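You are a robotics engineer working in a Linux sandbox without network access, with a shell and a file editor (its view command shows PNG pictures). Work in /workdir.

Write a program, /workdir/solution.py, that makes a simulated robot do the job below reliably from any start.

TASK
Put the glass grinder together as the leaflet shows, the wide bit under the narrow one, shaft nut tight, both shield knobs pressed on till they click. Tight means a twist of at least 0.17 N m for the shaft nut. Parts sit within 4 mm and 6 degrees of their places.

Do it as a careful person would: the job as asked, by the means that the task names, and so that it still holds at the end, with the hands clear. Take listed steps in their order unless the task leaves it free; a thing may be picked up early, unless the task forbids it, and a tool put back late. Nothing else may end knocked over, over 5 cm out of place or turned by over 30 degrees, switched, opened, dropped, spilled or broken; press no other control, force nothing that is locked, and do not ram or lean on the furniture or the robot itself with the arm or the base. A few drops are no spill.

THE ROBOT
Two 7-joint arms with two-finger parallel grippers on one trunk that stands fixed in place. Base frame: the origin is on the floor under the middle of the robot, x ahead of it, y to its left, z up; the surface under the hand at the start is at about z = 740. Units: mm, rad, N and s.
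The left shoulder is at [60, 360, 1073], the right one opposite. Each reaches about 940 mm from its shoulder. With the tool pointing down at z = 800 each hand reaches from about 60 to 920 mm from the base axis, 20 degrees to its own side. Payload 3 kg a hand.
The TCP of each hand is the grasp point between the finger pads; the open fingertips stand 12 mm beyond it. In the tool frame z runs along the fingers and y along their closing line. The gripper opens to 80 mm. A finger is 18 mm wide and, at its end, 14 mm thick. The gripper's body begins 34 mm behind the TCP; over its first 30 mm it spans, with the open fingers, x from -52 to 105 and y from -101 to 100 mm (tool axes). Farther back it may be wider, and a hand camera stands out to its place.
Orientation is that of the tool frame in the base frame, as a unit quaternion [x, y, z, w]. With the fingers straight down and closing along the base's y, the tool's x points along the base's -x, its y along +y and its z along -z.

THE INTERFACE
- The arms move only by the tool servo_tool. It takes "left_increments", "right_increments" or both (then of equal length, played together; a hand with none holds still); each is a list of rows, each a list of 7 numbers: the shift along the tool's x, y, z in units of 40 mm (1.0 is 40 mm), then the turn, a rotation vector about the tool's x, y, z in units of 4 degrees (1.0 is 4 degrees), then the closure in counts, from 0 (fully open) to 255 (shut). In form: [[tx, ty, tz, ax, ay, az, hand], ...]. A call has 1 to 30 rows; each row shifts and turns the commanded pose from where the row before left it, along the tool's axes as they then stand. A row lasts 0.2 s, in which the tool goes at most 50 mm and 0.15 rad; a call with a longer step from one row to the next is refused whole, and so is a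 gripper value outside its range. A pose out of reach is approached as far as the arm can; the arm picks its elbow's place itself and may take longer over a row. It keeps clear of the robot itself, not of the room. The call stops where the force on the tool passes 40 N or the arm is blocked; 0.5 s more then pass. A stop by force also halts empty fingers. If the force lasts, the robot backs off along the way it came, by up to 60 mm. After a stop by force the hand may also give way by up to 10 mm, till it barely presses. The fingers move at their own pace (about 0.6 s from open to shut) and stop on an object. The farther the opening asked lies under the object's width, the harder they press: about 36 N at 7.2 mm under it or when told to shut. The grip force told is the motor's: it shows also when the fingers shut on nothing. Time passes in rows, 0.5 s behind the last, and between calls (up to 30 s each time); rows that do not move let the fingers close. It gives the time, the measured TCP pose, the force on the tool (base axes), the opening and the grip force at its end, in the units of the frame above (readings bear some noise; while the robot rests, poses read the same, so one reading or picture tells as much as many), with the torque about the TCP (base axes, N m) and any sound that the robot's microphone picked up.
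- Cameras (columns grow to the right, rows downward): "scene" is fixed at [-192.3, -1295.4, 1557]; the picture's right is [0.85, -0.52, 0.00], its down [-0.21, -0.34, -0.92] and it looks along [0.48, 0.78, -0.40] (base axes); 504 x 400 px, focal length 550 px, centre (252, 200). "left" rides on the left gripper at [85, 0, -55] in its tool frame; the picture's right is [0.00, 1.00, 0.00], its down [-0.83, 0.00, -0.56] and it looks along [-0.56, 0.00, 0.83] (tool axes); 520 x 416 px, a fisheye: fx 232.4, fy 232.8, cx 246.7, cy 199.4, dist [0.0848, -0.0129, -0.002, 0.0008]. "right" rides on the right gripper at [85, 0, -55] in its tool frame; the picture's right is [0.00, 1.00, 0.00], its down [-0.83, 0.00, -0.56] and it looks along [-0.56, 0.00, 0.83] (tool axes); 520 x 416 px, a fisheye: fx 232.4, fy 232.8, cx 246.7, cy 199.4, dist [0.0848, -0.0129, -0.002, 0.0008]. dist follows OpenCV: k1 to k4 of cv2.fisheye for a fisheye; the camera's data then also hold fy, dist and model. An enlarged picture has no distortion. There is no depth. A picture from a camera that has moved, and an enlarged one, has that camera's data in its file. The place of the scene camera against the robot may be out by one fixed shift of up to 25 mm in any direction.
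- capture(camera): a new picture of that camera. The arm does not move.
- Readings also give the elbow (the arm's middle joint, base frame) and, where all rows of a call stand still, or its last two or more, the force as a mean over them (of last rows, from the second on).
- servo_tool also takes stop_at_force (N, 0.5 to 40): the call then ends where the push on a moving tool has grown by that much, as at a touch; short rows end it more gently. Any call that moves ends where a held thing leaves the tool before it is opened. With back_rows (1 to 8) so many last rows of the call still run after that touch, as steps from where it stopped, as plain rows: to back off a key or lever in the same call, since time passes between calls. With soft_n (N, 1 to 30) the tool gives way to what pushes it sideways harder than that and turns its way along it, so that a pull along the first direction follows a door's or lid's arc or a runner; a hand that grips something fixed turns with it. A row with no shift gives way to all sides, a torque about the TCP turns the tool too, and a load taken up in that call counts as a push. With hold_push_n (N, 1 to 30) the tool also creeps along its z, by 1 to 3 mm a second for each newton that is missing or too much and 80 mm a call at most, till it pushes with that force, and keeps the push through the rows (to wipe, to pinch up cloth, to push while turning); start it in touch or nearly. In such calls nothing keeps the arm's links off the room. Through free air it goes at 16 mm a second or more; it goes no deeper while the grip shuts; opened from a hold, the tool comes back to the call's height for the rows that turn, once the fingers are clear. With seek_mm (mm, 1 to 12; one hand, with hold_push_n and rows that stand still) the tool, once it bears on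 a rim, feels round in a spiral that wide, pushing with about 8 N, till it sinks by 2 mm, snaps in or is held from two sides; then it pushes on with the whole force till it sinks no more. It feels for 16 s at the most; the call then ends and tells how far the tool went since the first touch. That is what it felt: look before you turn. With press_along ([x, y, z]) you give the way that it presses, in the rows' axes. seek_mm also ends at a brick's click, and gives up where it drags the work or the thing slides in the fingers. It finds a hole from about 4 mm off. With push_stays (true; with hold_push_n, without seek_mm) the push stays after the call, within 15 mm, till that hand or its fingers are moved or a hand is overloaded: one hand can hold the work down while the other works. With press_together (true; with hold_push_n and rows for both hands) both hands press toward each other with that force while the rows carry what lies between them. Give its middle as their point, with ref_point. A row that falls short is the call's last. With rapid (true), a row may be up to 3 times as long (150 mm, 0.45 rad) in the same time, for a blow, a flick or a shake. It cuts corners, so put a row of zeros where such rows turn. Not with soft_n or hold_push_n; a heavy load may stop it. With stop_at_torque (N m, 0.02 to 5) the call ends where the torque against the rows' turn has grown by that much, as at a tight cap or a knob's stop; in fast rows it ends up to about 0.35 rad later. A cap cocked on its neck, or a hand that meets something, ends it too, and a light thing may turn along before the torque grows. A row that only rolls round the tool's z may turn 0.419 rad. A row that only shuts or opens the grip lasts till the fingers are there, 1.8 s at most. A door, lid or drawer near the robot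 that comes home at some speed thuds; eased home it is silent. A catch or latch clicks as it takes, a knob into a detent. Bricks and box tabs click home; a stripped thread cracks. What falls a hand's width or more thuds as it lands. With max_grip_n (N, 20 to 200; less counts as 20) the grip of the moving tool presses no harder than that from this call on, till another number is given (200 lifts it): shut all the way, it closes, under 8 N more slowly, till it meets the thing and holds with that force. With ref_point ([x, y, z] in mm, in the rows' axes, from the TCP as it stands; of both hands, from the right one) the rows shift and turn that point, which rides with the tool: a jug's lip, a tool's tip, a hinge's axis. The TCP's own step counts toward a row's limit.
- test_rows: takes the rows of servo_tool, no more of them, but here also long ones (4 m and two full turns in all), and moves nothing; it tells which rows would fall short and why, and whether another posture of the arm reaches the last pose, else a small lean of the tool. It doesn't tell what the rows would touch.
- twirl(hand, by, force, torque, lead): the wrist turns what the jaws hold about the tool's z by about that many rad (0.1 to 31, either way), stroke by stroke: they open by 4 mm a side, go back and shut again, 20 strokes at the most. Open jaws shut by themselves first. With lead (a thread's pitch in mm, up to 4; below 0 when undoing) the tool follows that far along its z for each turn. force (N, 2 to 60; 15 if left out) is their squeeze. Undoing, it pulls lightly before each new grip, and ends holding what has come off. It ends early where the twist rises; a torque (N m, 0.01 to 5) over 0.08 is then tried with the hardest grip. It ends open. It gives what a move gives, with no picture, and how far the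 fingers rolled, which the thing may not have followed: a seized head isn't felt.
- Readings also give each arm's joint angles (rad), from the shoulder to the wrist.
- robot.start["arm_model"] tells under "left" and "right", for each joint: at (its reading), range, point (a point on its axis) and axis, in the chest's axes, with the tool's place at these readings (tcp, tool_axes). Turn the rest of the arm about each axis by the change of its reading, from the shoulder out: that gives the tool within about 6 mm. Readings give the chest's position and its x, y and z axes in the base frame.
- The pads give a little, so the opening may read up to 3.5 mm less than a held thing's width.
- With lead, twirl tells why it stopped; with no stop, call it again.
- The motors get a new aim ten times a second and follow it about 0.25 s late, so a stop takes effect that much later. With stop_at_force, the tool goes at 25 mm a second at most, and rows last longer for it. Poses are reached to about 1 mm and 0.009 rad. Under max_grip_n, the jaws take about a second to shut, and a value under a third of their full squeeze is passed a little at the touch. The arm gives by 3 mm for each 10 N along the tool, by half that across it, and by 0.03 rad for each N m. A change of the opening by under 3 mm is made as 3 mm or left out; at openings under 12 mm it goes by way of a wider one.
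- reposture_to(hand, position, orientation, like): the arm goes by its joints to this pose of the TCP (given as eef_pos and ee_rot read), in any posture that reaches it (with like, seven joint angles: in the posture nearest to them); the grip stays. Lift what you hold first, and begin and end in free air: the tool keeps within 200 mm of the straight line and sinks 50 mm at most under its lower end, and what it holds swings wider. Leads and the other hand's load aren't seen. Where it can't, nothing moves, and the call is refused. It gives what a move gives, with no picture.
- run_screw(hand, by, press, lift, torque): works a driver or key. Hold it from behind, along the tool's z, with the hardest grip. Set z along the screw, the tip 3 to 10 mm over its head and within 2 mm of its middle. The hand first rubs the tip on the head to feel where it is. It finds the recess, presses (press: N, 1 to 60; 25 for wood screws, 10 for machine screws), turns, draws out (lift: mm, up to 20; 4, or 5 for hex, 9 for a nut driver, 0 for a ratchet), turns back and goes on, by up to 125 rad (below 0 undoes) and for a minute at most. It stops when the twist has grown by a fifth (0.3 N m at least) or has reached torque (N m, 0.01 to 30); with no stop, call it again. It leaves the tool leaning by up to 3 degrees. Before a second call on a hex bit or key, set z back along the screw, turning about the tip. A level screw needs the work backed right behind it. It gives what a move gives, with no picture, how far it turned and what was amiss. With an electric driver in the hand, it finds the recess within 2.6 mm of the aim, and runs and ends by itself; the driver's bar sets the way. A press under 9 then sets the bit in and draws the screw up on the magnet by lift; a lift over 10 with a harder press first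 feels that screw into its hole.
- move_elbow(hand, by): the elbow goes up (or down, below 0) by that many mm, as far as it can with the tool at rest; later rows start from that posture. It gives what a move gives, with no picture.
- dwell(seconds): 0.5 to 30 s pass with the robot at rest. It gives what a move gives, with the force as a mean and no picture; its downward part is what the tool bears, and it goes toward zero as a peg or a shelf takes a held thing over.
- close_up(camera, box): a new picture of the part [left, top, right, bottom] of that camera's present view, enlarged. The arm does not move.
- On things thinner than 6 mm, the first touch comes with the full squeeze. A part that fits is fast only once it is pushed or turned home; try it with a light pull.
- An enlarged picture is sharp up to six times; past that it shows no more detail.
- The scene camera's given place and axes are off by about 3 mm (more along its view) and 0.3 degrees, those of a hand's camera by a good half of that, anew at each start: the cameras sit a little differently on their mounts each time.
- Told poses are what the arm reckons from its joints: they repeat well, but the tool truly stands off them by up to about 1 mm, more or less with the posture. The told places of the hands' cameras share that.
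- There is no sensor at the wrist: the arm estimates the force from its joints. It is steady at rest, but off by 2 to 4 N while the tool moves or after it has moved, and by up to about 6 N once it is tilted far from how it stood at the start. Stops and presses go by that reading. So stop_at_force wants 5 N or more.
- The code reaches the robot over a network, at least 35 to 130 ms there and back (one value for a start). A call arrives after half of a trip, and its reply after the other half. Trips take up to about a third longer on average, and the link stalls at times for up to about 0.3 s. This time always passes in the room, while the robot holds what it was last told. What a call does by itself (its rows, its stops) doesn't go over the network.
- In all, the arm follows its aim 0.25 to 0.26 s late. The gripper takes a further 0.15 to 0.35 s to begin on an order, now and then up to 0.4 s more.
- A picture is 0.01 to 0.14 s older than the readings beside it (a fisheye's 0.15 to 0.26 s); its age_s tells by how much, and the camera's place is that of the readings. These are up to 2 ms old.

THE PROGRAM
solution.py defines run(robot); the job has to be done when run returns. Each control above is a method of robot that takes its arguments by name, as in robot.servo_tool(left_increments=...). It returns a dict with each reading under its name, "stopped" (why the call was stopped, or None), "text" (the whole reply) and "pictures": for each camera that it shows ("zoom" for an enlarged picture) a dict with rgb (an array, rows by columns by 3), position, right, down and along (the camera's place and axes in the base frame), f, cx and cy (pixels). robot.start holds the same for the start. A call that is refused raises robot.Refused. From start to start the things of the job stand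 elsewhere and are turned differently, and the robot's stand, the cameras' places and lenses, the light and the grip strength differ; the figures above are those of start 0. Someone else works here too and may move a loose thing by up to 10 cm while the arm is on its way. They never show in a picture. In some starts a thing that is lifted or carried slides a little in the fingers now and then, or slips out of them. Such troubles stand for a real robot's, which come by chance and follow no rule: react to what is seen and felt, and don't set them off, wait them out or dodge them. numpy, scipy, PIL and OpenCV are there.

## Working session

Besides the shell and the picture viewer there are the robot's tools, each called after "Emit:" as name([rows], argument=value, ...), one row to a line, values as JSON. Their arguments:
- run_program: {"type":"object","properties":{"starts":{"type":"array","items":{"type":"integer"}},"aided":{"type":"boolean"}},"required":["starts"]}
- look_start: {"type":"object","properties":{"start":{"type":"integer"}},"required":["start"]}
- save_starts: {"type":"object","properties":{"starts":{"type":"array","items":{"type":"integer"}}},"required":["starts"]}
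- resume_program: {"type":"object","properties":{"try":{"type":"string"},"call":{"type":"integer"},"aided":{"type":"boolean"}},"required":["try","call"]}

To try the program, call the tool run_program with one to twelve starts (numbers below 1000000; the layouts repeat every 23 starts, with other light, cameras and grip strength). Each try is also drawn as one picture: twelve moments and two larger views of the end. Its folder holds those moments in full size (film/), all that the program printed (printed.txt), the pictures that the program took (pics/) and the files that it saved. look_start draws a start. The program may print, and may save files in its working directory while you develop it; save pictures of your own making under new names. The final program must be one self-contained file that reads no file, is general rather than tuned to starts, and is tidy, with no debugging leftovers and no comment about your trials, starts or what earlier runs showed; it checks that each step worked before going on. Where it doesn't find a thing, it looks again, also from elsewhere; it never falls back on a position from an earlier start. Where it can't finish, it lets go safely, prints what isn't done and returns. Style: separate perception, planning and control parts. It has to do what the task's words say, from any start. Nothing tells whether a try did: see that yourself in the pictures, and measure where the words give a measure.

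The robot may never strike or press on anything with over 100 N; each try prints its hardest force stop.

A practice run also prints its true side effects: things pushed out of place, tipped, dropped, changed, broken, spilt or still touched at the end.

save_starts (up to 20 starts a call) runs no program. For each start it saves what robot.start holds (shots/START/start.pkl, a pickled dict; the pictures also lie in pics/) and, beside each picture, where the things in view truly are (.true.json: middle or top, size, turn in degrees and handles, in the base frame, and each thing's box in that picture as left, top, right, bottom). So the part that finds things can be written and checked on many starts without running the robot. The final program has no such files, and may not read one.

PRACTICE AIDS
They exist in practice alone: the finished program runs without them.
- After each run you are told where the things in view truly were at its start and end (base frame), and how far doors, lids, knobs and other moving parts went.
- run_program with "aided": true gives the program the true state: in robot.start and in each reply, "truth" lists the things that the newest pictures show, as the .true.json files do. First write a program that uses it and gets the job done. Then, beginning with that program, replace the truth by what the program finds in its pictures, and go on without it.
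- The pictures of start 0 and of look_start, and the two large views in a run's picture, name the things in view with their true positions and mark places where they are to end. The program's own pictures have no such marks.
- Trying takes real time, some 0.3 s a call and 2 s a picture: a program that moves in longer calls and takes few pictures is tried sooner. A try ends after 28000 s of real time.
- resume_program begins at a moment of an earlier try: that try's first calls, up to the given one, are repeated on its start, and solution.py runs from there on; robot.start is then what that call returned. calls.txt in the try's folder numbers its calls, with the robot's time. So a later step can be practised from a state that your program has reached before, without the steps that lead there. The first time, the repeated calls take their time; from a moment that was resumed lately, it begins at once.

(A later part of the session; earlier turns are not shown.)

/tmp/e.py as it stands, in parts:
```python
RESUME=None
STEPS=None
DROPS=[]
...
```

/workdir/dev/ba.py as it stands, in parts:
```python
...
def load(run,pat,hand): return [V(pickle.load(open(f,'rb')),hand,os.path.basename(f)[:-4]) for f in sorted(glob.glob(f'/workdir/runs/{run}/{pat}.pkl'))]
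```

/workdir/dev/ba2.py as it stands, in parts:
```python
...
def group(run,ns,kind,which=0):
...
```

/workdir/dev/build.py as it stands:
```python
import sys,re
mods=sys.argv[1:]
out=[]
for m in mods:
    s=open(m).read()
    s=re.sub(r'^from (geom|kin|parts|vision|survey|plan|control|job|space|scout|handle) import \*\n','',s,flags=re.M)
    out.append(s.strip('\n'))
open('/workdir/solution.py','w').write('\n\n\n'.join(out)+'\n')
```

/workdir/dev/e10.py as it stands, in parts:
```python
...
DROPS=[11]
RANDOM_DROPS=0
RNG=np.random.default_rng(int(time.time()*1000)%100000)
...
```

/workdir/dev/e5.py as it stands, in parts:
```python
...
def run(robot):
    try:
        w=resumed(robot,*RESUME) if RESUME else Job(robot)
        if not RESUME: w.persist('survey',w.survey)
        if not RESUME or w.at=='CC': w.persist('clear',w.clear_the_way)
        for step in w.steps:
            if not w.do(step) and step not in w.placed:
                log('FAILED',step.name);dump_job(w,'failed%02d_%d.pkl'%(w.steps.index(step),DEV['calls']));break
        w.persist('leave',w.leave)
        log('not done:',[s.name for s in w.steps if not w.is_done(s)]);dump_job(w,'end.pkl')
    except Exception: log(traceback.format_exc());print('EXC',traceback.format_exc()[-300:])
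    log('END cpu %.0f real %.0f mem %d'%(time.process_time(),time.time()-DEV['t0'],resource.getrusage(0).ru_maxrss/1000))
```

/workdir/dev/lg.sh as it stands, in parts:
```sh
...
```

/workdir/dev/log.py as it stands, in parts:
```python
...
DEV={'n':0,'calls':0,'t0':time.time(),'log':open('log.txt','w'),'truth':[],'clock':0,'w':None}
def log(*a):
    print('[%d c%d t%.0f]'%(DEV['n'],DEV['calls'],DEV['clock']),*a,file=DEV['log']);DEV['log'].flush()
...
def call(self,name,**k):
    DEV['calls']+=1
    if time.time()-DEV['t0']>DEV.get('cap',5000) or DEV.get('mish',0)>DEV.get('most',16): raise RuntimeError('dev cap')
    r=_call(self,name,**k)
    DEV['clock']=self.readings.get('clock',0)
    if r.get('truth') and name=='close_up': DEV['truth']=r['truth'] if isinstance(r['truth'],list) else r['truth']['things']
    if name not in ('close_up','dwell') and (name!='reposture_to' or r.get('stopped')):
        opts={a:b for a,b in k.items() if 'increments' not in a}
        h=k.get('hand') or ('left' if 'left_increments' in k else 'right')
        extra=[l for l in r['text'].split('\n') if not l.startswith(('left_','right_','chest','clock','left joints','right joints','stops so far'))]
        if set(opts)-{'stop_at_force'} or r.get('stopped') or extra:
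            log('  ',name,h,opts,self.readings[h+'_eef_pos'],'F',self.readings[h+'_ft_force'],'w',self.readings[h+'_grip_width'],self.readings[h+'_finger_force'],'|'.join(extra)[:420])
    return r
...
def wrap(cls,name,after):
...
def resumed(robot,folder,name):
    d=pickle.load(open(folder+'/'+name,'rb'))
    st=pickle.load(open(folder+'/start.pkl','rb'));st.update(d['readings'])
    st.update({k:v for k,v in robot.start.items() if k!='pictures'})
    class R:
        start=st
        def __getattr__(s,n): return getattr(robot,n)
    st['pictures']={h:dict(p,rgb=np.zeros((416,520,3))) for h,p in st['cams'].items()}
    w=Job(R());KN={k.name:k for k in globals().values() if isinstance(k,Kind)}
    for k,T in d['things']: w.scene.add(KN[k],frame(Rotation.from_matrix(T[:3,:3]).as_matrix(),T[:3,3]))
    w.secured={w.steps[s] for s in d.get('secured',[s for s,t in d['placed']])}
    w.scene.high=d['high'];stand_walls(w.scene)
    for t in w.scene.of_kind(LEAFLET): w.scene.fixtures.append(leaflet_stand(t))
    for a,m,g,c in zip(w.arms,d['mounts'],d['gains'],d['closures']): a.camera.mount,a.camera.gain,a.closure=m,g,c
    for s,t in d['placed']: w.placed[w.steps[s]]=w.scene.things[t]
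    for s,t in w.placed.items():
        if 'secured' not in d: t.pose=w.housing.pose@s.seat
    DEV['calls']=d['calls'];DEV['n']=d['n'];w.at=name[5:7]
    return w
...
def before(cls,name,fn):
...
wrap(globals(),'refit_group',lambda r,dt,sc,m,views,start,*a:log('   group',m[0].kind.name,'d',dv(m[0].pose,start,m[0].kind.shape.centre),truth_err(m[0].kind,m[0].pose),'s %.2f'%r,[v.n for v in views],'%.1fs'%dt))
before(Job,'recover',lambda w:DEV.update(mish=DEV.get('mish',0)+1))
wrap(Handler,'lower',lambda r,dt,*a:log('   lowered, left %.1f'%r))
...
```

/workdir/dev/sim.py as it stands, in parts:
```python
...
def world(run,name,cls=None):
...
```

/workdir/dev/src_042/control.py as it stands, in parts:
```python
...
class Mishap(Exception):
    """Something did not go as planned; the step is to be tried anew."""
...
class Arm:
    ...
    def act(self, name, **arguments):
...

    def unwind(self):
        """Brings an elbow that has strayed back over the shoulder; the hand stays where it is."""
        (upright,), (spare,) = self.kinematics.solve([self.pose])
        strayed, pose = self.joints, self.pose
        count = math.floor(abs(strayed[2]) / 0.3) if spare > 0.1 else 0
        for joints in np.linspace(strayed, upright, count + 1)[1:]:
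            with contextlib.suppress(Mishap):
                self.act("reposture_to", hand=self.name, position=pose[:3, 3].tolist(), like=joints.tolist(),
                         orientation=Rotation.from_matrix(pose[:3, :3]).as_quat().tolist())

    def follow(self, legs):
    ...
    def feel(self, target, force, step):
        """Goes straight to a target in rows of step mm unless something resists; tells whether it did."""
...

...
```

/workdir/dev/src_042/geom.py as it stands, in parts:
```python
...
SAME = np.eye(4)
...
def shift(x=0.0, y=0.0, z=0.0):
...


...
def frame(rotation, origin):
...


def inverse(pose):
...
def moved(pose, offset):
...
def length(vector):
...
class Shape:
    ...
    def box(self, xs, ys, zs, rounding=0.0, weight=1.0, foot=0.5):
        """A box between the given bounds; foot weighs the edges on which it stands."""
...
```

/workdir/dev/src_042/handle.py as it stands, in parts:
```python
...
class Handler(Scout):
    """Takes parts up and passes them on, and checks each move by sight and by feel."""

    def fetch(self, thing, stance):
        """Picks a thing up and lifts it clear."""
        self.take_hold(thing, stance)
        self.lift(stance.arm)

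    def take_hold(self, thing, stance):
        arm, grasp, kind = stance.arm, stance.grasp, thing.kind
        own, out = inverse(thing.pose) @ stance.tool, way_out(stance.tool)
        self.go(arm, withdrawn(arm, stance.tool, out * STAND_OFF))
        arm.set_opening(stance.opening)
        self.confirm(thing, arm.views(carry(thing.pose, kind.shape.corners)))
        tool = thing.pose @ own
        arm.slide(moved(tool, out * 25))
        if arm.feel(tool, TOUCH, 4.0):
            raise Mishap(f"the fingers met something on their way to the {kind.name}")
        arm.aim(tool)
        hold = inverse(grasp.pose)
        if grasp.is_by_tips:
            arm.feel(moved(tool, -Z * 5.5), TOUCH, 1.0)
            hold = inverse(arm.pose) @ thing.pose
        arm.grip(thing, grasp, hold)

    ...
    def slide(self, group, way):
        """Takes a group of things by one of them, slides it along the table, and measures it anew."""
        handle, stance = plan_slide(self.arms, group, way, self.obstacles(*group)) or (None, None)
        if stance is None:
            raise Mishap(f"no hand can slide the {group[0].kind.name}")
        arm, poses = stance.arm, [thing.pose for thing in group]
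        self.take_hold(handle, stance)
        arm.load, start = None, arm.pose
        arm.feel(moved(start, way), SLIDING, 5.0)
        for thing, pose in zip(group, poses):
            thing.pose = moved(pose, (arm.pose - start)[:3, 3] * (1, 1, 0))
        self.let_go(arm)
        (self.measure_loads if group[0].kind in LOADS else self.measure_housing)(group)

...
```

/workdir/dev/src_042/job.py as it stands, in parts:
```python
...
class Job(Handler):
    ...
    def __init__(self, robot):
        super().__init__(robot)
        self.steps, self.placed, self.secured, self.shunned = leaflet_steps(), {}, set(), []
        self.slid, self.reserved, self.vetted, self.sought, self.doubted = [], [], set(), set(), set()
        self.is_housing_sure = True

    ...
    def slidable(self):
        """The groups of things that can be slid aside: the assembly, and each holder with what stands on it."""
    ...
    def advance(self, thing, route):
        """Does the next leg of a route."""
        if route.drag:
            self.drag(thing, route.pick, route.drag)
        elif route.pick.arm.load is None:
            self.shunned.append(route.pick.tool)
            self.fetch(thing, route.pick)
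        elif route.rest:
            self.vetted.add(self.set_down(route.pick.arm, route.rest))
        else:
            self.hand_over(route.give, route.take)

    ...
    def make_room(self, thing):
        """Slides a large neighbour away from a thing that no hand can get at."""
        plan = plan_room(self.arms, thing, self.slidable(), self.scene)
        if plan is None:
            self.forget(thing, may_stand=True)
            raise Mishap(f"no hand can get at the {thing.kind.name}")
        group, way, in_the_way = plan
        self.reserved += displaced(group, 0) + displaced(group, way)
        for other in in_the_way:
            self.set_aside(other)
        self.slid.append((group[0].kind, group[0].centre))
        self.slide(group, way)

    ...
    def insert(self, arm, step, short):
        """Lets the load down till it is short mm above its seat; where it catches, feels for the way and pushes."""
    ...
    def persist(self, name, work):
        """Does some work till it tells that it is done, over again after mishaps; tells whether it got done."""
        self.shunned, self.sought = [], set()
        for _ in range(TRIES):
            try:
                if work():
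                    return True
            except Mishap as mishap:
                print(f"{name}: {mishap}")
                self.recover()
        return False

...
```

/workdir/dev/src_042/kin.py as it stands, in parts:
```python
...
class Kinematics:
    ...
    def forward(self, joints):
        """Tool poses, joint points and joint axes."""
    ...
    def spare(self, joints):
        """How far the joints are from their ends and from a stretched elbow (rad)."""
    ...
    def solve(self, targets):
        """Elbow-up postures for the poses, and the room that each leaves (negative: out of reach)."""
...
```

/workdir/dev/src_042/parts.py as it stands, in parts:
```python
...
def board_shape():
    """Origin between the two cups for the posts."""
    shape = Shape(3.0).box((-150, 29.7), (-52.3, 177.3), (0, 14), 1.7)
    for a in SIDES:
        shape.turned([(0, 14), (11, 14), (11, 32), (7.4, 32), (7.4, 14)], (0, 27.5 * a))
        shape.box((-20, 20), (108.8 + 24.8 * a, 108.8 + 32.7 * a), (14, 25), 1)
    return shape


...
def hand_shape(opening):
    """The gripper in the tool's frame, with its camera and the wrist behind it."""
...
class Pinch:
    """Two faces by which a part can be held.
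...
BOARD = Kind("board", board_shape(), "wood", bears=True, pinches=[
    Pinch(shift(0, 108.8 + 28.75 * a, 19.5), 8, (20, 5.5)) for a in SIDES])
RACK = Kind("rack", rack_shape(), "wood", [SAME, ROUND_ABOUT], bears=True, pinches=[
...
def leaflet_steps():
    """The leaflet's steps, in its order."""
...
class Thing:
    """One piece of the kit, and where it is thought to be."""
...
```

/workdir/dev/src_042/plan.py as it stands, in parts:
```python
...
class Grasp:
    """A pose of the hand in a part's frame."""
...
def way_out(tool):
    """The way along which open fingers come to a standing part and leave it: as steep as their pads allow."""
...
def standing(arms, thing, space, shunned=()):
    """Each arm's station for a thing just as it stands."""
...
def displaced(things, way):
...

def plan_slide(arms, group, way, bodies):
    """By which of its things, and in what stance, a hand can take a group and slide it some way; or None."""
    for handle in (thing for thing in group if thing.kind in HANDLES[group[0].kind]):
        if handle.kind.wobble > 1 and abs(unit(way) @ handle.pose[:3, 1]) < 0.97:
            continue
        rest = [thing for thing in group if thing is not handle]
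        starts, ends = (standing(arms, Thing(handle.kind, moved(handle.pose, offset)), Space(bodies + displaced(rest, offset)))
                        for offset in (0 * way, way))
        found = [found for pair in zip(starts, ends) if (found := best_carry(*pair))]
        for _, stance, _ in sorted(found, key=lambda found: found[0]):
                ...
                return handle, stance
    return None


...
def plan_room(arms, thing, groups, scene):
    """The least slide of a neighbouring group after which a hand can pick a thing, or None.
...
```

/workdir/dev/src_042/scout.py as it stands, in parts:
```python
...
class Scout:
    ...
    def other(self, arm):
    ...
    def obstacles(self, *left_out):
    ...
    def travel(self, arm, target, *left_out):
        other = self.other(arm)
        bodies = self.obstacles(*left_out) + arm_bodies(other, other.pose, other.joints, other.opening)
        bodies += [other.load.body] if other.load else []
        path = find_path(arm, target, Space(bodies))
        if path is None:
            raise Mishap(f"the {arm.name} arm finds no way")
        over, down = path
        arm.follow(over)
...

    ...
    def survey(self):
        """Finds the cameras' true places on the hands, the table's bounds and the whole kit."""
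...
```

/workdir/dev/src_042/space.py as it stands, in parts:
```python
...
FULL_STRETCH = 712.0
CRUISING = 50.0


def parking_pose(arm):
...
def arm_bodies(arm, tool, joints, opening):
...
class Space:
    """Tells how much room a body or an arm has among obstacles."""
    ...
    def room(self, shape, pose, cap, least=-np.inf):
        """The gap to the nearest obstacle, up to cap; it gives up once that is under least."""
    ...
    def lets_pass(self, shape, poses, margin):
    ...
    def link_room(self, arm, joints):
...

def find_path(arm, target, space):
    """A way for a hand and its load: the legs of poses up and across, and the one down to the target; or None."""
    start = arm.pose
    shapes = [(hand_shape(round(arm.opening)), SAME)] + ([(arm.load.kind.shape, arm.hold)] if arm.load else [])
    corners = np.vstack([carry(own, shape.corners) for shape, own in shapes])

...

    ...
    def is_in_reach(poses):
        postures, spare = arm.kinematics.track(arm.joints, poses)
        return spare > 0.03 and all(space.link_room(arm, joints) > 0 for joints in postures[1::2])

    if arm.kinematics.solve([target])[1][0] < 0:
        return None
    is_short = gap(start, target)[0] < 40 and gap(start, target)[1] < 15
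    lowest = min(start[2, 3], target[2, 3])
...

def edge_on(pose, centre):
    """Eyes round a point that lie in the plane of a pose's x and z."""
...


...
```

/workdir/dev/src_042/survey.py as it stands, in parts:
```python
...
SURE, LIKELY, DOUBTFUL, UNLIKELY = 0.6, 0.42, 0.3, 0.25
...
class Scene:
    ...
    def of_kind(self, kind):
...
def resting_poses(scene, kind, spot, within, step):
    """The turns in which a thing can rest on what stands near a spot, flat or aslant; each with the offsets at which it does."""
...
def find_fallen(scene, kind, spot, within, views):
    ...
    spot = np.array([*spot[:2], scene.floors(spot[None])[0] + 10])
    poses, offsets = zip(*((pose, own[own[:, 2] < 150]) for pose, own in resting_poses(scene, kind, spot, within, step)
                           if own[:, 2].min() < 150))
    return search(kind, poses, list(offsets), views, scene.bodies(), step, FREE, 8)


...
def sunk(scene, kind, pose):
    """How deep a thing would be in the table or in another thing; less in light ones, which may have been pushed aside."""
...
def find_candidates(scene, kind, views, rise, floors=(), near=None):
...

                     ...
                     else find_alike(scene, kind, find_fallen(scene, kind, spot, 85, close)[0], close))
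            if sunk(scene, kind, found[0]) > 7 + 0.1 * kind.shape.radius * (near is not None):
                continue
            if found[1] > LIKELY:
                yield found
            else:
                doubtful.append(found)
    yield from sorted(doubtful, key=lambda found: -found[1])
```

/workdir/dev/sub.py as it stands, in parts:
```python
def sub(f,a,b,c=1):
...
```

View /tmp/m.png

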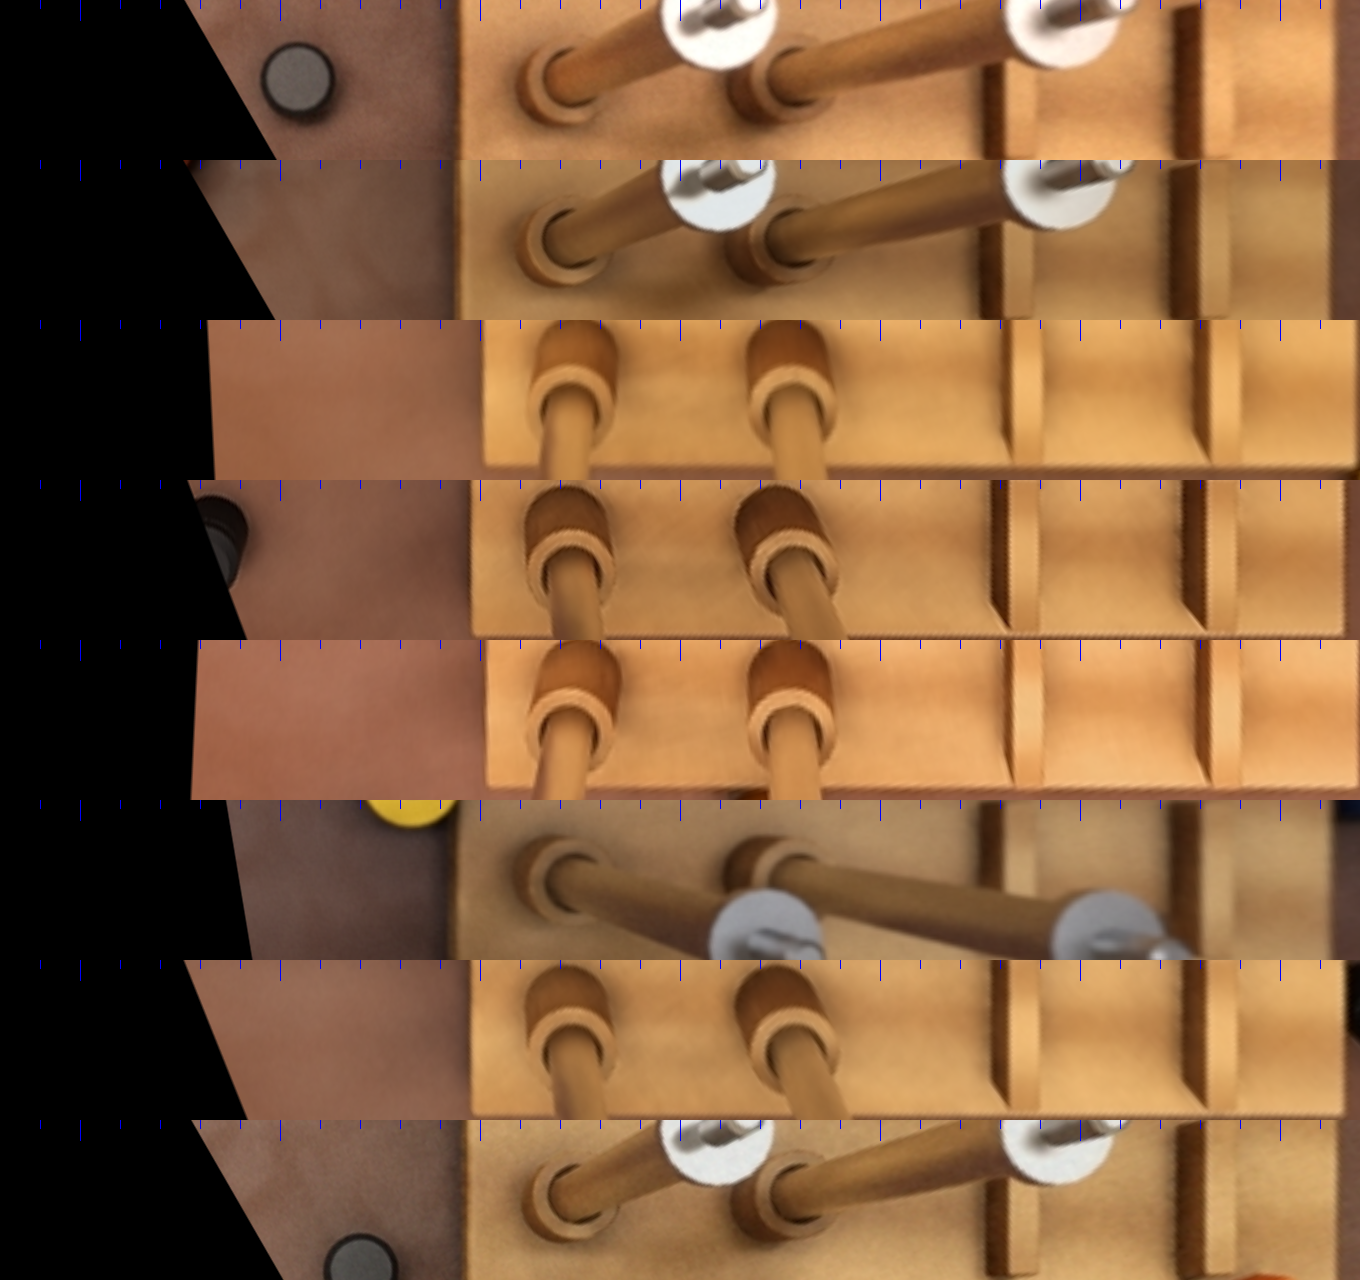

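```bash
cd /workdir; cp dev/sub.py /tmp/; cat dev/sub.py; cat > /tmp/ed.py <<'E'
from sub import *
f='src/parts.py'
sub(f,"shape.box((-20, 20), (108.8 + 24.8 * a, 108.8 + 32.7 * a), (14, 25), 1)","shape.box((-20, 20), (108.5 + 25 * a, 116.5 + 25 * a), (14, 25), 1)")
sub(f,"Pinch(shift(0, 108.8 + 28.75 * a, 19.5), 8, (20, 5.5))","Pinch(shift(0, 112.5 + 25 * a, 19.5), 8, (20, 5.5))")
f='src/survey.py'
sub(f,'''    poses, offsets = zip(*((pose, own[own[:, 2] < 150]) for pose, own in resting_poses(scene, kind, spot, within, step)
                           if own[:, 2].min() < 150))
''','''    found = list(resting_poses(scene, kind, spot, within, step))
    highest = max(150, min(own[:, 2].min() for _, own in found))
    poses, offsets = zip(*((pose, own[own[:, 2] <= highest]) for pose, own in found if own[:, 2].min() <= highest))
''')
sub(f,'''            if sunk(scene, kind, found[0]) > 7 + 0.1 * kind.shape.radius * (near is not None):
                continue
            if found[1] > LIKELY:
                yield found
            else:
                doubtful.append(found)
''','''            depth = sunk(scene, kind, found[0])
            if found[1] > LIKELY and depth < 7:
                yield found
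            elif depth < 7 + 0.1 * kind.shape.radius:
                doubtful.append(found)
''')
f='src/space.py'
sub(f,'''def find_path(arm, target, space):
    """A way for a hand and its load: the legs of poses up and across, and the one down to the target; or None."""
    start = arm.pose
    shapes = [(hand_shape(round(arm.opening)), SAME)] + ([(arm.load.kind.shape, arm.hold)] if arm.load else [])
''','''def cargo(arm):
    """The shapes of a hand and of its load, each with its pose in the tool's frame."""
    return [(hand_shape(round(arm.opening)), SAME)] + ([(arm.load.kind.shape, arm.hold)] if arm.load else [])


def find_path(arm, target, space):
    """A way for a hand and its load: the legs of poses up and across, and the one down to the target; or None."""
    start, shapes, ((goal,), _) = arm.pose, cargo(arm), arm.kinematics.solve([target])
''')
sub(f,'''        return spare > 0.03 and all(space.link_room(arm, joints) > 0 for joints in postures[1::2])

    if arm.kinematics.solve([target])[1][0] < 0:
        return None
''','''        is_wrist_flipped = abs(postures[-1][6] - goal[6]) > 1.9 and not is_short
        return spare > 0.03 and not is_wrist_flipped and all(space.link_room(arm, joints) > 0 for joints in postures[1::2])

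''')
sub(f,'''def edge_on(pose, centre):''','''def find_swing(arm, space):
    """Postures through which an arm can go by its joints to its parking pose; none if there is no such way."""
    kinematics, chance = arm.kinematics, np.random.default_rng(0)
    (goal,), _ = kinematics.solve([parking_pose(arm)])
    least = min(space.room(shape, arm.pose @ own, 30.0) for shape, own in cargo(arm)) - 2

    def is_free(joints, margin):
        (pose,), _, _ = kinematics.forward(joints[None])
        return (pose[0, 3] > 280 and kinematics.spare(joints) > 0 and space.link_room(arm, joints) > 0
                and all(space.lets_pass(shape, [pose @ own], margin) for shape, own in cargo(arm)))

    for spread in np.linspace(0, 0.8, 300):
        via = arm.joints + chance.uniform(0.1, 0.6) * (goal - arm.joints) + spread * chance.normal(size=7)
        legs = [np.linspace(a, b, 4 * math.ceil(abs(b - a).max() / 0.3) + 1)[1:] for a, b in ((arm.joints, via), (via, goal))]
        if all(is_free(joints, min(40, least + 4 * k)) for k, joints in enumerate(np.vstack(legs))):
            return list(np.vstack(legs)[3::4])
    return []


def edge_on(pose, centre):''')
f='src/control.py'
sub(f,'''    def unwind(self):
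        """Brings an elbow that has strayed back over the shoulder; the hand stays where it is."""
        (upright,), (spare,) = self.kinematics.solve([self.pose])
        strayed, pose = self.joints, self.pose
        count = math.floor(abs(strayed[2]) / 0.3) if spare > 0.1 else 0
        for joints in np.linspace(strayed, upright, count + 1)[1:]:
            with contextlib.suppress(Mishap):
                self.act("reposture_to", hand=self.name, position=pose[:3, 3].tolist(), like=joints.tolist(),
                         orientation=Rotation.from_matrix(pose[:3, :3]).as_quat().tolist())
''','''    def reposture(self, pose, joints):
        """Goes by the joints to a pose, in a posture like the given one."""
        self.act("reposture_to", hand=self.name, position=pose[:3, 3].tolist(), like=joints.tolist(),
                 orientation=Rotation.from_matrix(pose[:3, :3]).as_quat().tolist())

    def unwind(self):
        """Brings an elbow that has strayed back over the shoulder; the hand stays where it is."""
        (upright,), (spare,) = self.kinematics.solve([self.pose])
        strayed, pose = self.joints, self.pose
        count = math.floor(abs(strayed[2]) / 0.3) if spare > 0.1 and abs(upright[6] - strayed[6]) < 1.9 else 0
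        for joints in np.linspace(strayed, upright, count + 1)[1:]:
            with contextlib.suppress(Mishap):
                self.reposture(pose, joints)

    def swing(self, postures):
        """Goes through some postures."""
        for joints in postures:
            self.reposture(self.kinematics.forward(joints[None])[0][0], joints)
''')
f='src/scout.py'
sub(f,'''        bodies += [other.load.body] if other.load else []
        path = find_path(arm, target, Space(bodies))
        if path is None:
            raise Mishap(f"the {arm.name} arm finds no way")
''','''        space = Space(bodies + ([other.load.body] if other.load else []))
        if arm.kinematics.solve([target])[1][0] < 0:
            raise Mishap(f"the {arm.name} arm does not reach there")
        path = find_path(arm, target, space)
        if path is None:
            arm.swing(find_swing(arm, space))
            path = find_path(arm, target, space)
        if path is None:
            raise Mishap(f"the {arm.name} arm finds no way")
''')
E
python3 /tmp/ed.py; cd dev; python3 und.py; cat mk.sh res.sh
```

```text
def sub(f,a,b,c=1):
    f='/workdir/'+f
    s=open(f).read(); assert a in s,(f,a); open(f,'w').write(s.replace(a,b,c))
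def cut(f,a,b,new):
    "replace from the start of a up to the start of b (b=None: end)"
    f='/workdir/'+f
    s=open(f).read(); i=s.index(a); j=len(s) if b is None else s.index(b,i+1); open(f,'w').write(s[:i]+new+s[j:])
unused globals ['_mi', 'rel']
unused methods []
unknown self attrs []
#!/bin/sh
# usage: mk.sh extra dev files
cd /workdir/dev
M=""
for m in geom parts vision survey kin space plan control scout handle job; do [ -f ../src/$m.py ] && M="$M ../src/$m.py"; done
python3 build.py $M "$@" && python3 -c "import ast;ast.parse(open('/workdir/solution.py').read())" && wc -l /workdir/solution.py
#!/bin/sh
# usage: res.sh run stateprefix  -> builds solution.py that resumes there, prints call number
cd /workdir/dev
f=$(basename $(ls ../runs/$1/state$2_*.pkl | head -1))
sed "s|^RESUME=None|RESUME=('/workdir/runs/$1','$f')|" ${3:-e5.py} > /tmp/e_res.py
./mk.sh log.py /tmp/e_res.py; echo $f
```

```bash
cd /workdir; cat > /tmp/ed.py <<'E'
from sub import *
f='src/space.py'
sub(f,'''    kinematics, chance = arm.kinematics, np.random.default_rng(0)
''','''    kinematics = arm.kinematics
''')
sub(f,'''    for spread in np.linspace(0, 0.8, 300):
        via = arm.joints + chance.uniform(0.1, 0.6) * (goal - arm.joints) + spread * chance.normal(size=7)''','''    for spread in np.linspace(0.1, 0.8, 300):
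        via = arm.joints + CHANCE.uniform(0.1, 0.6) * (goal - arm.joints) + spread * CHANCE.normal(size=7)''')
sub(f,'''CRUISING = 50.0
''','''CRUISING = 50.0
CHANCE = np.random.default_rng(0)
''')
f='src/plan.py'
sub(f,'def plan_slide(arms, group, way, bodies):','def plan_slide(arms, group, way, bodies, shunned=()):')
sub(f,'''        starts, ends = (standing(arms, Thing(handle.kind, moved(handle.pose, offset)), Space(bodies + displaced(rest, offset)))
                        for offset in (0 * way, way))''','''        starts, ends = (standing(arms, Thing(handle.kind, moved(handle.pose, offset)), Space(bodies + displaced(rest, offset)), shunned)
                        for offset in (0 * way, way))''')
f='src/handle.py'
sub(f,'''    """Takes parts up and passes them on, and checks each move by sight and by feel."""
''','''    """Takes parts up and passes them on, and checks each move by sight and by feel.

    shunned holds the grasps that have been tried lately; others are preferred to them.
    """

    def __init__(self, robot):
        super().__init__(robot)
        self.shunned = []
''')
sub(f,'''        own, out = inverse(thing.pose) @ stance.tool, way_out(stance.tool)
''','''        own, out = inverse(thing.pose) @ stance.tool, way_out(stance.tool)
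        self.shunned.append(stance.tool)
''')
sub(f,'plan_slide(self.arms, group, way, self.obstacles(*group)) or','plan_slide(self.arms, group, way, self.obstacles(*group), self.shunned) or')
f='src/job.py'
sub(f,'self.steps, self.placed, self.secured, self.shunned = leaflet_steps(), {}, set(), []','self.steps, self.placed, self.secured = leaflet_steps(), {}, set()')
sub(f,'''            self.shunned.append(route.pick.tool)
''','')
sub(f,'''        plan = plan_room(self.arms, thing, self.slidable(), self.scene)
''','''        stuck = [kind for kind, home in self.slid if length(home - self.scene.of_kind(kind)[0].centre) < 5]
        plan = plan_room(self.arms, thing, [group for group in self.slidable() if stuck.count(group[0].kind) < 2], self.scene)
''')
sub(f,'''            except Mishap as mishap:
                print(f"{name}: {mishap}")''','''            except Exception as mishap:
                print(f"{name}: {mishap}")''')
f='dev/log.py'
sub(f,"raise RuntimeError('dev cap')","raise DevCap('dev cap')")
sub(f,"def log(*a):","class DevCap(BaseException): pass\ndef log(*a):")
sub(f,"before(Job,'recover',lambda w:DEV.update(mish=DEV.get('mish',0)+1))","""before(Job,'recover',lambda w:(DEV.update(mish=DEV.get('mish',0)+1),isinstance(sys.exc_info()[1],Mishap) or log('BUG',traceback.format_exc()[-1500:])))
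wrap(globals(),'find_swing',lambda r,dt,arm,sp:log('SWING',arm.name,arm.joints,len(r),'%.1fs'%dt))""")
E
python3 /tmp/ed.py; cd dev; sed -i 's/except Exception/except BaseException/' e5.py e10.py e8.py; cat e5.py; grep -n 'self.scene.things.remove\|def forget' ../src/*.py
cat > t42.py <<'E'
from sim import *
w,d=world('042_start18','nopath787.pkl')
arm=w.arms[0];other=w.arms[1]
sp=Space(w.obstacles()+arm_bodies(other,other.pose,other.joints,other.opening)+[(other.load.kind.shape,other.pose@other.hold)])
for k in range(3):
    t=time.time();r=find_swing(arm,sp);print(len(r),time.time()-t)
    for j in r: print(j.round(2),arm.kinematics.forward(j[None])[0][0][:3,3].round())
E
python3 t42.py
```

```text
RESUME=None
def run(robot):
    try:
        w=resumed(robot,*RESUME) if RESUME else Job(robot)
        if not RESUME: w.persist('survey',w.survey)
        if not RESUME or w.at=='CC': w.persist('clear',w.clear_the_way)
        for step in w.steps:
            if not w.do(step) and step not in w.placed:
                log('FAILED',step.name);dump_job(w,'failed%02d_%d.pkl'%(w.steps.index(step),DEV['calls']));break
        w.persist('leave',w.leave)
        log('not done:',[s.name for s in w.steps if not w.is_done(s)]);dump_job(w,'end.pkl')
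    except BaseException: log(traceback.format_exc());print('EXC',traceback.format_exc()[-300:])
    log('END cpu %.0f real %.0f mem %d'%(time.process_time(),time.time()-DEV['t0'],resource.getrusage(0).ru_maxrss/1000))
../src/job.py:314:    def forget(self, thing, may_stand=False):
../src/scout.py:146:    def forget(self, thing, may_stand=False):
../src/scout.py:149:            self.scene.things.remove(thing)
6 0.018500566482543945
[-1.05  0.26  1.11  2.42 -1.25 -0.08 -1.85] [597. 213. 986.]
[-1.    0.03  0.86  2.31 -0.98  0.13 -1.58] [ 667.  393. 1061.]
[-0.87 -0.12  0.64  2.37 -0.73  0.39 -1.3 ] [ 618.  487. 1068.]
[-0.74 -0.27  0.43  2.43 -0.49  0.65 -1.03] [ 542.  546. 1085.]
[-0.61 -0.42  0.21  2.49 -0.24  0.9  -0.75] [ 459.  560. 1096.]
[-0.48 -0.57  0.    2.55  0.    1.16 -0.48] [ 390.  530. 1100.]
7 0.018187999725341797
[-1.01  0.32  1.14  2.53 -1.31 -0.12 -1.9 ] [530. 156. 950.]
[-0.92  0.15  0.93  2.51 -1.09  0.04 -1.68] [578. 274. 940.]
[-0.84 -0.02  0.71  2.5  -0.88  0.2  -1.47] [595. 394. 979.]
[-0.75 -0.16  0.53  2.51 -0.66  0.44 -1.22] [ 561.  482. 1012.]
[-0.66 -0.3   0.36  2.52 -0.44  0.68 -0.97] [ 504.  535. 1048.]
[-0.57 -0.43  0.18  2.54 -0.22  0.92 -0.72] [ 443.  550. 1077.]
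[-0.48 -0.57  0.    2.55  0.    1.16 -0.48] [ 390.  530. 1100.]
7 0.02282428741455078
[-1.01  0.33  1.19  2.53 -1.4  -0.06 -1.95] [514. 138. 944.]
[-0.91  0.18  1.02  2.51 -1.28  0.15 -1.79] [554. 236. 923.]
[-0.82  0.02  0.85  2.5  -1.15  0.37 -1.63] [574. 340. 947.]
[-0.74 -0.13  0.64  2.51 -0.87  0.57 -1.34] [552. 447. 988.]
[-0.65 -0.28  0.42  2.52 -0.58  0.77 -1.05] [ 500.  518. 1034.]
[-0.56 -0.43  0.21  2.54 -0.29  0.97 -0.76] [ 439.  544. 1070.]
[-0.48 -0.57  0.    2.55  0.    1.16 -0.48] [ 390.  530. 1100.]
```

```bash
cd /workdir/dev; sed -n '759,766p;783,790p' ../runs/042_start18/calls.txt | cut -c1-150; python3 - <<'E'
import pickle
a=pickle.load(open('/workdir/runs/042_start18/state09_740.pkl','rb'));b=pickle.load(open('/workdir/runs/042_start18/nopath787.pkl','rb'))
print(b['loads'][1][0],[k for k,_ in a['things']]==[k for k,_ in b['things']],a['closures'],b['readings']['left_grip_width'],b['readings']['clock'])
a.update(b);a['calls']=787;a['n']=161;a['closures']=[255*(1-25.4/80.1),255.]
pickle.dump(a,open('/workdir/runs/042_start18/state90_787.pkl','wb'))
E
python3 - <<'E'
import sys;sys.path.insert(0,'/tmp')
from sub import *
sub('dev/log.py',"    DEV['calls']=d['calls']","""    for a,l in zip(w.arms,d['loads']):
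        if l:
            a.load,a.hold=w.scene.things[l[0]],l[1];a.grasp=Grasp(a.load.kind,inverse(a.hold),min(a.load.kind.pinches,key=lambda p:abs(p.width-a.opening-1)))
    DEV['calls']=d['calls']""")
E
sed 's/^DROPS=.*/DROPS=[]/; s/^STEPS=None/STEPS=[9,10]/' e10.py > /tmp/e.py; ./res.sh 042_start18 90 /tmp/e.py
```

```text
759 1295.8 s servo_tool
760 1297.2 s reposture_to
761 1298.4 s reposture_to
762 1299.5 s dwell
763 1299.6 s close_up
764 1304.0 s servo_tool
765 1308.5 s servo_tool
766 1309.8 s reposture_to
783 1335.9 s servo_tool
784 1337.0 s dwell
785 1337.0 s close_up
786 1341.6 s servo_tool
787 1344.0 s servo_tool
13 True [213.61423220973785, 172.22846441947564] 25.4 1337.0
3329 /workdir/solution.py
state90_787.pkl
```

Emit:
resume_program(try="042_start18", call=785, aided=true)

```text
start 18: the program ran to its end; ended at 1492 s after 99 calls; force stops 0; side effects: none; picture: runs/043_start18/film.png
truly, at the start (base frame, mm): grinder housing middle [664.0, 184.0, 815.0], turned -88.0 degrees; water tray middle [565.0, 447.0, 755.0], turned -11.0 degrees; work grid middle [768.0, 468.0, 748.0], turned 20.0 degrees; work grid middle [850.0, 673.0, 748.0], turned 176.0 degrees; shaft seal middle [571.0, 31.0, 751.0], turned -173.0 degrees; wide grinding bit middle [527.0, -163.0, 766.0], turned -94.0 degrees; narrow grinding bit middle [614.0, -238.0, 750.0], turned 68.0 degrees; wick sponge middle [516.0, 122.0, 761.0], turned -24.0 degrees; filler block middle [492.0, 18.0, 752.0], turned 34.0 degrees; straight fence middle [747.0, 13.0, 754.0], turned -159.0 degrees; wide splash guard middle [873.0, -192.0, 794.0], turned 15.0 degrees; narrow splash guard middle [850.0, -105.0, 794.0], turned 15.0 degrees; shield post middle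 [675.0, -130.0, 818.0], turned -90.0 degrees; narrow splash guard middle [862.0, -149.0, 794.0], turned 15.0 degrees; shield post middle [675.0, -185.0, 818.0], turned -90.0 degrees; eye shield middle [477.0, 629.0, 750.0], turned 11.0 degrees
truly, at the end (base frame, mm): grinder housing middle [663.0, 184.0, 815.0], turned -88.0 degrees; water tray middle [659.0, 184.0, 825.0], turned -88.0 degrees; work grid middle [658.0, 229.0, 842.0], turned 92.0 degrees; work grid middle [660.0, 138.0, 842.0], turned -88.0 degrees; shaft seal middle [658.0, 184.0, 830.0], turned -168.0 degrees; wide grinding bit middle [658.0, 184.0, 846.0], turned -110.0 degrees; narrow grinding bit middle [659.0, 184.0, 868.0], turned 129.0 degrees; wick sponge middle [681.0, 185.0, 835.0], turned 92.0 degrees; filler block middle [637.0, 183.0, 826.0], turned 92.0 degrees; straight fence middle [607.0, 181.0, 843.0], turned 91.0 degrees; wide splash guard middle [749.0, 188.0, 852.0], turned 92.0 degrees; narrow splash guard middle [850.0, -105.0, 794.0], turned 14.0 degrees; shield post middle [675.0, -130.0, 818.0], turned -90.0 degrees; narrow splash guard middle [862.0, -149.0, 794.0], turned 14.0 degrees; shield post middle [675.0, -185.0, 818.0], turned -90.0 degrees; eye shield middle [477.0, 629.0, 750.0], turned 11.0 degrees
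```

```bash
cd /workdir/dev; W=170 ./lg.sh 043_start18 'drops' | head -24; cd ..; python3 dev/und.py 2>/dev/null; cd dev; W=170 ./lg.sh 042_start3 '===== narrow guard' '===== shield post' | grep -v 'group\|refit' | head -70
```

```text
[161 c787 t0] drops []
[161 c787 t0] ===== fence state09_787.pkl cpu 1 real 986
[161 c787 t0] route fence [504. 4. 974.] ('1.0', 'right', '[516. -18. 993.] yaw 173 lean 61', 'direct [608. 151. 857.] yaw 93 lean 15')
[161 c787 t0] NO PATH nopath787.pkl left [390. 530. 1100.] 1.9s
[161 c787 t0] SWING left [-1.1 0.5 1.35 2.53 -1.54 -0.28 -2.09] 7
[162 c800 t1362] group housing d [-1.1 0.9 0.2 0.2 0. -0.1] err [-0.1 0.8 0.2] s 0.52 [161]
[163 c801 t1362] held fence d(tool) [-0. 0.2 0. -0.1 -0. -0.4] err [-0.6 -0.6 1. ] [162]
[164 c805 t1375] held fence d(tool) [-2. 0. 0. -0. 0.2 -0. ] err [-0.5 1.2 1.4] [163]
[165 c809 t1379] held fence d(tool) [0. -0. 0. 0.1 0. -0. ] err [-0.4 1.9 1.1] [164]
[165 c809 t1379] group housing d [-0.1 -0.1 0.6 0. 0. -0.1] err [-0.2 0.7 0.8] s 0.56 [161, 164]
[165 c809 t1379] refit work grid [656.6 228.6 843.5] yaw 92.1 tilt 0.3 err [-1.4 -0.4 1.5] d [0.4 -0.6 -0. 0.1 0. 0.2] s 0.40 [161, 164]
[165 c809 t1379] refit work grid [659.3 138.8 843.3] yaw -88.3 tilt 0.3 err [-0.7 -0.2 1.3] d [-0. -0.4 0.1 0.1 0. -0.2] s 0.52 [161, 164]
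[165 c817 t1388] lowered, left 0.5
[167 c825 t1400] SEATED [0.7 -0.4] s 0.89 TRUE off [1. -1. 0.] tilt 0 [165, 166]
[167 c825 t1400] ===== wide guard state10_825.pkl cpu 4 real 1045
[167 c825 t1400] route wide guard [874. -191. 795.] ('4.1', 'right', '[821. -204. 816.] yaw -165 lean 30', 'direct [750. 133. 874.] yaw -88 lean 30') 0.8s
[168 c832 t1414] near wide guard [872.9 -191.4 794.6] yaw 14.5 tilt 1.8 err [-0.1 0.6 0.6] d [-0.8 -0.5 -0.3 0.3 0. 0.1] s 0.79 [167]
[170 c847 t1429] held wide guard d(tool) [0. 0. -0. -0.1 0. -0. ] err [0.2 0.7 0.1] [168, 169]
[170 c847 t1429] route wide guard [873. -191. 841.] ('2.6', 'right', '[821. -204. 862.] yaw -165 lean 30', 'direct [750. 133. 874.] yaw -88 lean 30')
[171 c854 t1449] group housing d [0.5 0.5 0.8 -0. -0. -0. ] err [0.2 1.5 0.8] s 0.65 [170]
[173 c856 t1449] held wide guard d(tool) [0. 0.1 -0. -0.1 0. 0.1] err [-0.4 1.3 0.7] [171, 172]
[174 c862 t1460] held wide guard d(tool) [-1. 0. -1.1 -0. -0.3 -0. ] err [-0.6 0.3 0.2] [173]
[176 c867 t1464] held wide guard d(tool) [0. -0.1 -0. 0.1 0. -0. ] err [-0.5 0.2 1.3] [174, 175]
[176 c867 t1464] group housing d [0. -0.1 0.4 -0. -0. -0. ] err [0.2 1.4 1.2] s 0.71 [170, 174, 175] 0.2s
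unused globals ['_mi', 'rel']
unused methods []
unknown self attrs []
[176 c872 t1494] ===== narrow guard state11_872.pkl cpu 110 real 1215
[176 c872 t1494] route narrow guard [900. -86. 795.] ('2.9', 'right', '[880. -94. 822.] yaw -154 lean 31', 'direct [541. 249. 880.] yaw -75 lean 30') 1.0s
[176 c872 t1494] route narrow guard [881. -46. 795.] ('2.4', 'right', '[861. -54. 822.] yaw -153 lean 30', 'direct [541. 249. 880.] yaw -75 lean 30') 0.6s
[177 c879 t1511] near narrow guard [881.6 -45.2 794.8] yaw 25.5 tilt 2.4 err [-0.4 0.8 0.8] d [1. 0.7 -0.4 -0.2 -0.1 -0.6] s 0.97 [176]
[178 c893 t1527] held narrow guard d(tool) [0. 0. 0. -0.1 -0. 0.1] err [-1.5 1.2 2.1] [177]
[178 c893 t1527] route narrow guard [882. -46. 842.] ('1.2', 'right', '[862. -54. 869.] yaw -154 lean 30', 'direct [541. 249. 880.] yaw -75 lean 30')
[178 c894 t1531] INJECTED DROP narrow guard [823.29 3.81 929.8 ]
[178 c895 t1532] right {} [806.3, -2.1, 959.1] F [-0.9, -1.1, -1.9] w 17.0 0.1 heard: thud
[178 c898 t1536] MISHAP the narrow guard is not in the fingers
[180 c907 t1554] examine narrow guard [851.3 27.3 807.3] yaw 170.4 tilt 14.1 err [-49.7 115.3 13.3] score 0.12 3.3s
[184 c924 t1589] examine narrow guard [745.5 74.4 742.8] yaw 39.7 tilt 90.0 err [-1.5 -0.6 1.8] score 0.67 0.9s
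[184 c924 t1589] route narrow guard [900. -86. 795.] ('2.9', 'right', '[880. -94. 822.] yaw -154 lean 31', 'direct [541. 249. 880.] yaw -75 lean 30') 0.4s
[184 c924 t1589] route narrow guard [745. 74. 743.] ('6.8', 'left', '[759. 57. 756.] yaw -50 lean 3', 'handover') 4.6s
[185 c933 t1616] near narrow guard [901. -85.4 794.9] yaw 24.2 tilt 2.2 err [0. 2.6 0.9] d [0.6 0.3 -0.2 -0.1 -0.1 -1.7] s 0.81 [184]
[186 c947 t1631] held narrow guard d(tool) [-0. 0. -0. -0.1 0. -0. ] err [-0.6 1.6 1.6] [185]
[186 c947 t1631] route narrow guard [900. -85. 842.] ('1.2', 'right', '[880. -94. 868.] yaw -155 lean 31', 'direct [541. 249. 880.] yaw -75 lean 30')
[188 c955 t1649] held narrow guard d(tool) [-0. 0. -0. -0.1 0. 0. ] err [-1.7 0.4 3.8] [187]
[189 c959 t1662] held narrow guard d(tool) [-2.8 -0. 3.7 0. -0.9 0. ] err [-0.8 -0. 0. ] [188]
[189 c959 t1662] MISHAP the narrow guard has slid in the fingers
[189 c960 t1664] route narrow guard [535. 270. 932.] ('0.7', 'right', '[540. 250. 964.] yaw -75 lean 30', 'direct [541. 249. 884.] yaw -75 lean 31')
[191 c964 t1666] held narrow guard d(tool) [0. 0. 0. -0.1 -0. 0.1] err [-0.9 0.2 1.4] [190]
[192 c968 t1680] held narrow guard d(tool) [-1.4 -0. 2.1 0. -0.1 0. ] err [-0.8 0.3 0.6] [191]
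[193 c972 t1684] held narrow guard d(tool) [-0. 0. -0. -0. 0. 0.] err [-1. 1. 1.6] [192]
[193 c978 t1692] lowered, left 1.2
[193 c979 t1695] right {push: 12.0, } [542.1, 249.7, 887.5] F [-3.3, -2.7, 11.1] w 3.0 30.6 
[195 c987 t1706] SEATED [1.4 -0.3] s 0.84 TRUE off [1. -1. 0.] tilt 1 [193, 194]
[195 c987 t1706] ===== narrow guard state12_987.pkl cpu 123 real 1421
[195 c987 t1706] route narrow guard [745. 74. 743.] ('11.6', 'left', '[759. 57. 756.] yaw -50 lean 3', 'rest [388. -16. 755.] yaw -70 lean 0') 0.8s
[196 c996 t1726] near narrow guard [746.1 74.2 741.6] yaw 39.6 tilt 90.2 err [-0.9 -0.8 0.6] d [0.6 -0.2 -1.2 -1.5 2.1 -0.1] s 0.98 [195]
[197 c1010 t1743] held narrow guard d(tool) [0.6 0.1 0.1 -0. 0.2 -0.1] err [-0.7 -0.5 -0.2] [196]
[197 c1010 t1743] route narrow guard [745. 74. 786.] ('8.8', 'left', '[760. 57. 796.] yaw -50 lean 0', 'rest [380. -21. 759.] yaw -90 lean 22')
[197 c1011 t1745] INJECTED DROP narrow guard [635.33 55.25 810.67]
[197 c1015 t1751] MISHAP the narrow guard is not in the fingers
[199 c1022 t1761] examine narrow guard [634.8 75.9 754.3] yaw 19.1 tilt 76.4 err [-1.2 -0.1 0.3] score 0.89 0.5s
[199 c1022 t1761] route narrow guard [635. 76. 754.] ('5.8', 'right', '[650. 39. 773.] yaw 109 lean 6', 'handover') 2.9s
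[200 c1031 t1782] near narrow guard [634.9 77.1 753.6] yaw 19.5 tilt 76.1 err [-1.1 1.1 -0.4] d [0. 1.2 -0.7 -0.2 -0.3 0.4] s 0.97 [199]
[201 c1040 t1794] held narrow guard d(tool) [0.5 -0.2 -0.1 -0. -0.4 0. ] err [-1.4 2. -0.6] [200]
[201 c1040 t1794] route narrow guard [635. 77. 800.] ('3.0', 'right', '[649. 40. 819.] yaw 110 lean 5', 'handover') 2.4s
[201 c1041 t1799] right {} [578.7, 8.3, 916.8] F [-0.5, -0.2, -0.3] w 0.0 0.0 heard: thud|stop 12: the held thing left the tool
[201 c1043 t1801] MISHAP the narrow guard is not in the fingers
[203 c1050 t1812] examine narrow guard [591.6 59.3 757. ] yaw 7.2 tilt 90.2 err [-1.4 0.3 2. ] score 0.86 0.4s
[203 c1050 t1812] route narrow guard [592. 59. 757.] ('4.7', 'right', '[588. 88. 760.] yaw -83 lean 30', 'handover') 3.5s
[204 c1054 t1822] near narrow guard [591.7 59.3 755.6] yaw 7.1 tilt 90.2 err [-1.3 0.3 0.6] d [0.1 0. -1.5 0. -0.5 -0.1] s 0.97 [203]
[205 c1065 t1836] held narrow guard d(tool) [-0.5 0.2 0.3 0.4 -0.3 0. ] err [-0.3 1. -0.1] [204]
[205 c1065 t1836] route narrow guard [592. 59. 802.] ('3.3', 'right', '[588. 88. 805.] yaw -83 lean 30', 'handover') 2.3s
[206 c1069 t1847] held narrow guard d(tool) [0. 0.1 -0.3 0.1 -0.6 -0.1] err [-1.3 1.1 0.5] [205]
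[208 c1088 t1873] held narrow guard d(tool) [0.1 0.9 1.6 -2.1 0.4 0.9] err [-0.6 -0.9 -0.4] [207]
[208 c1088 t1873] route narrow guard [598. 2. 1061.] ('0.3', 'left', '[595. 13. 1080.] yaw 86 lean 48', 'direct [738. 324. 876.] yaw 16 lean 15')
[210 c1095 t1889] held narrow guard d(tool) [0. -0.1 0. 0.1 0.1 -0.1] err [-0. -0.7 -0.2] [209]
[211 c1101 t1904] held narrow guard d(tool) [1.8 0. -0.7 -0. -0.6 0. ] err [-1.4 -1.1 1. ] [210]
[212 c1105 t1908] held narrow guard d(tool) [-1.7 -0.1 0.6 0.2 0.7 -0.1] err [-0.6 -0.2 -0.8] [211]
[212 c1109 t1914] lowered, left -0.7
[214 c1119 t1930] SEATED [2.8 -0.4] s 0.90 TRUE off [2. 2. -0.] tilt 176 [212, 213]
[214 c1119 t1930] ===== shield post state13_1119.pkl cpu 138 real 1632
```

```bash
cd /workdir/dev
sed 's/^DROPS=.*/DROPS=[]/; s/^RANDOM_DROPS=0/RANDOM_DROPS=1/' e10.py > /tmp/e.py; ./mk.sh log.py /tmp/e.py; rm -rf src_040; cp -r ../src src_044; df -h /workdir | tail -1
```

```text
3329 /workdir/solution.py
/dev/vda        252G  7.7G   74G  10% /
```

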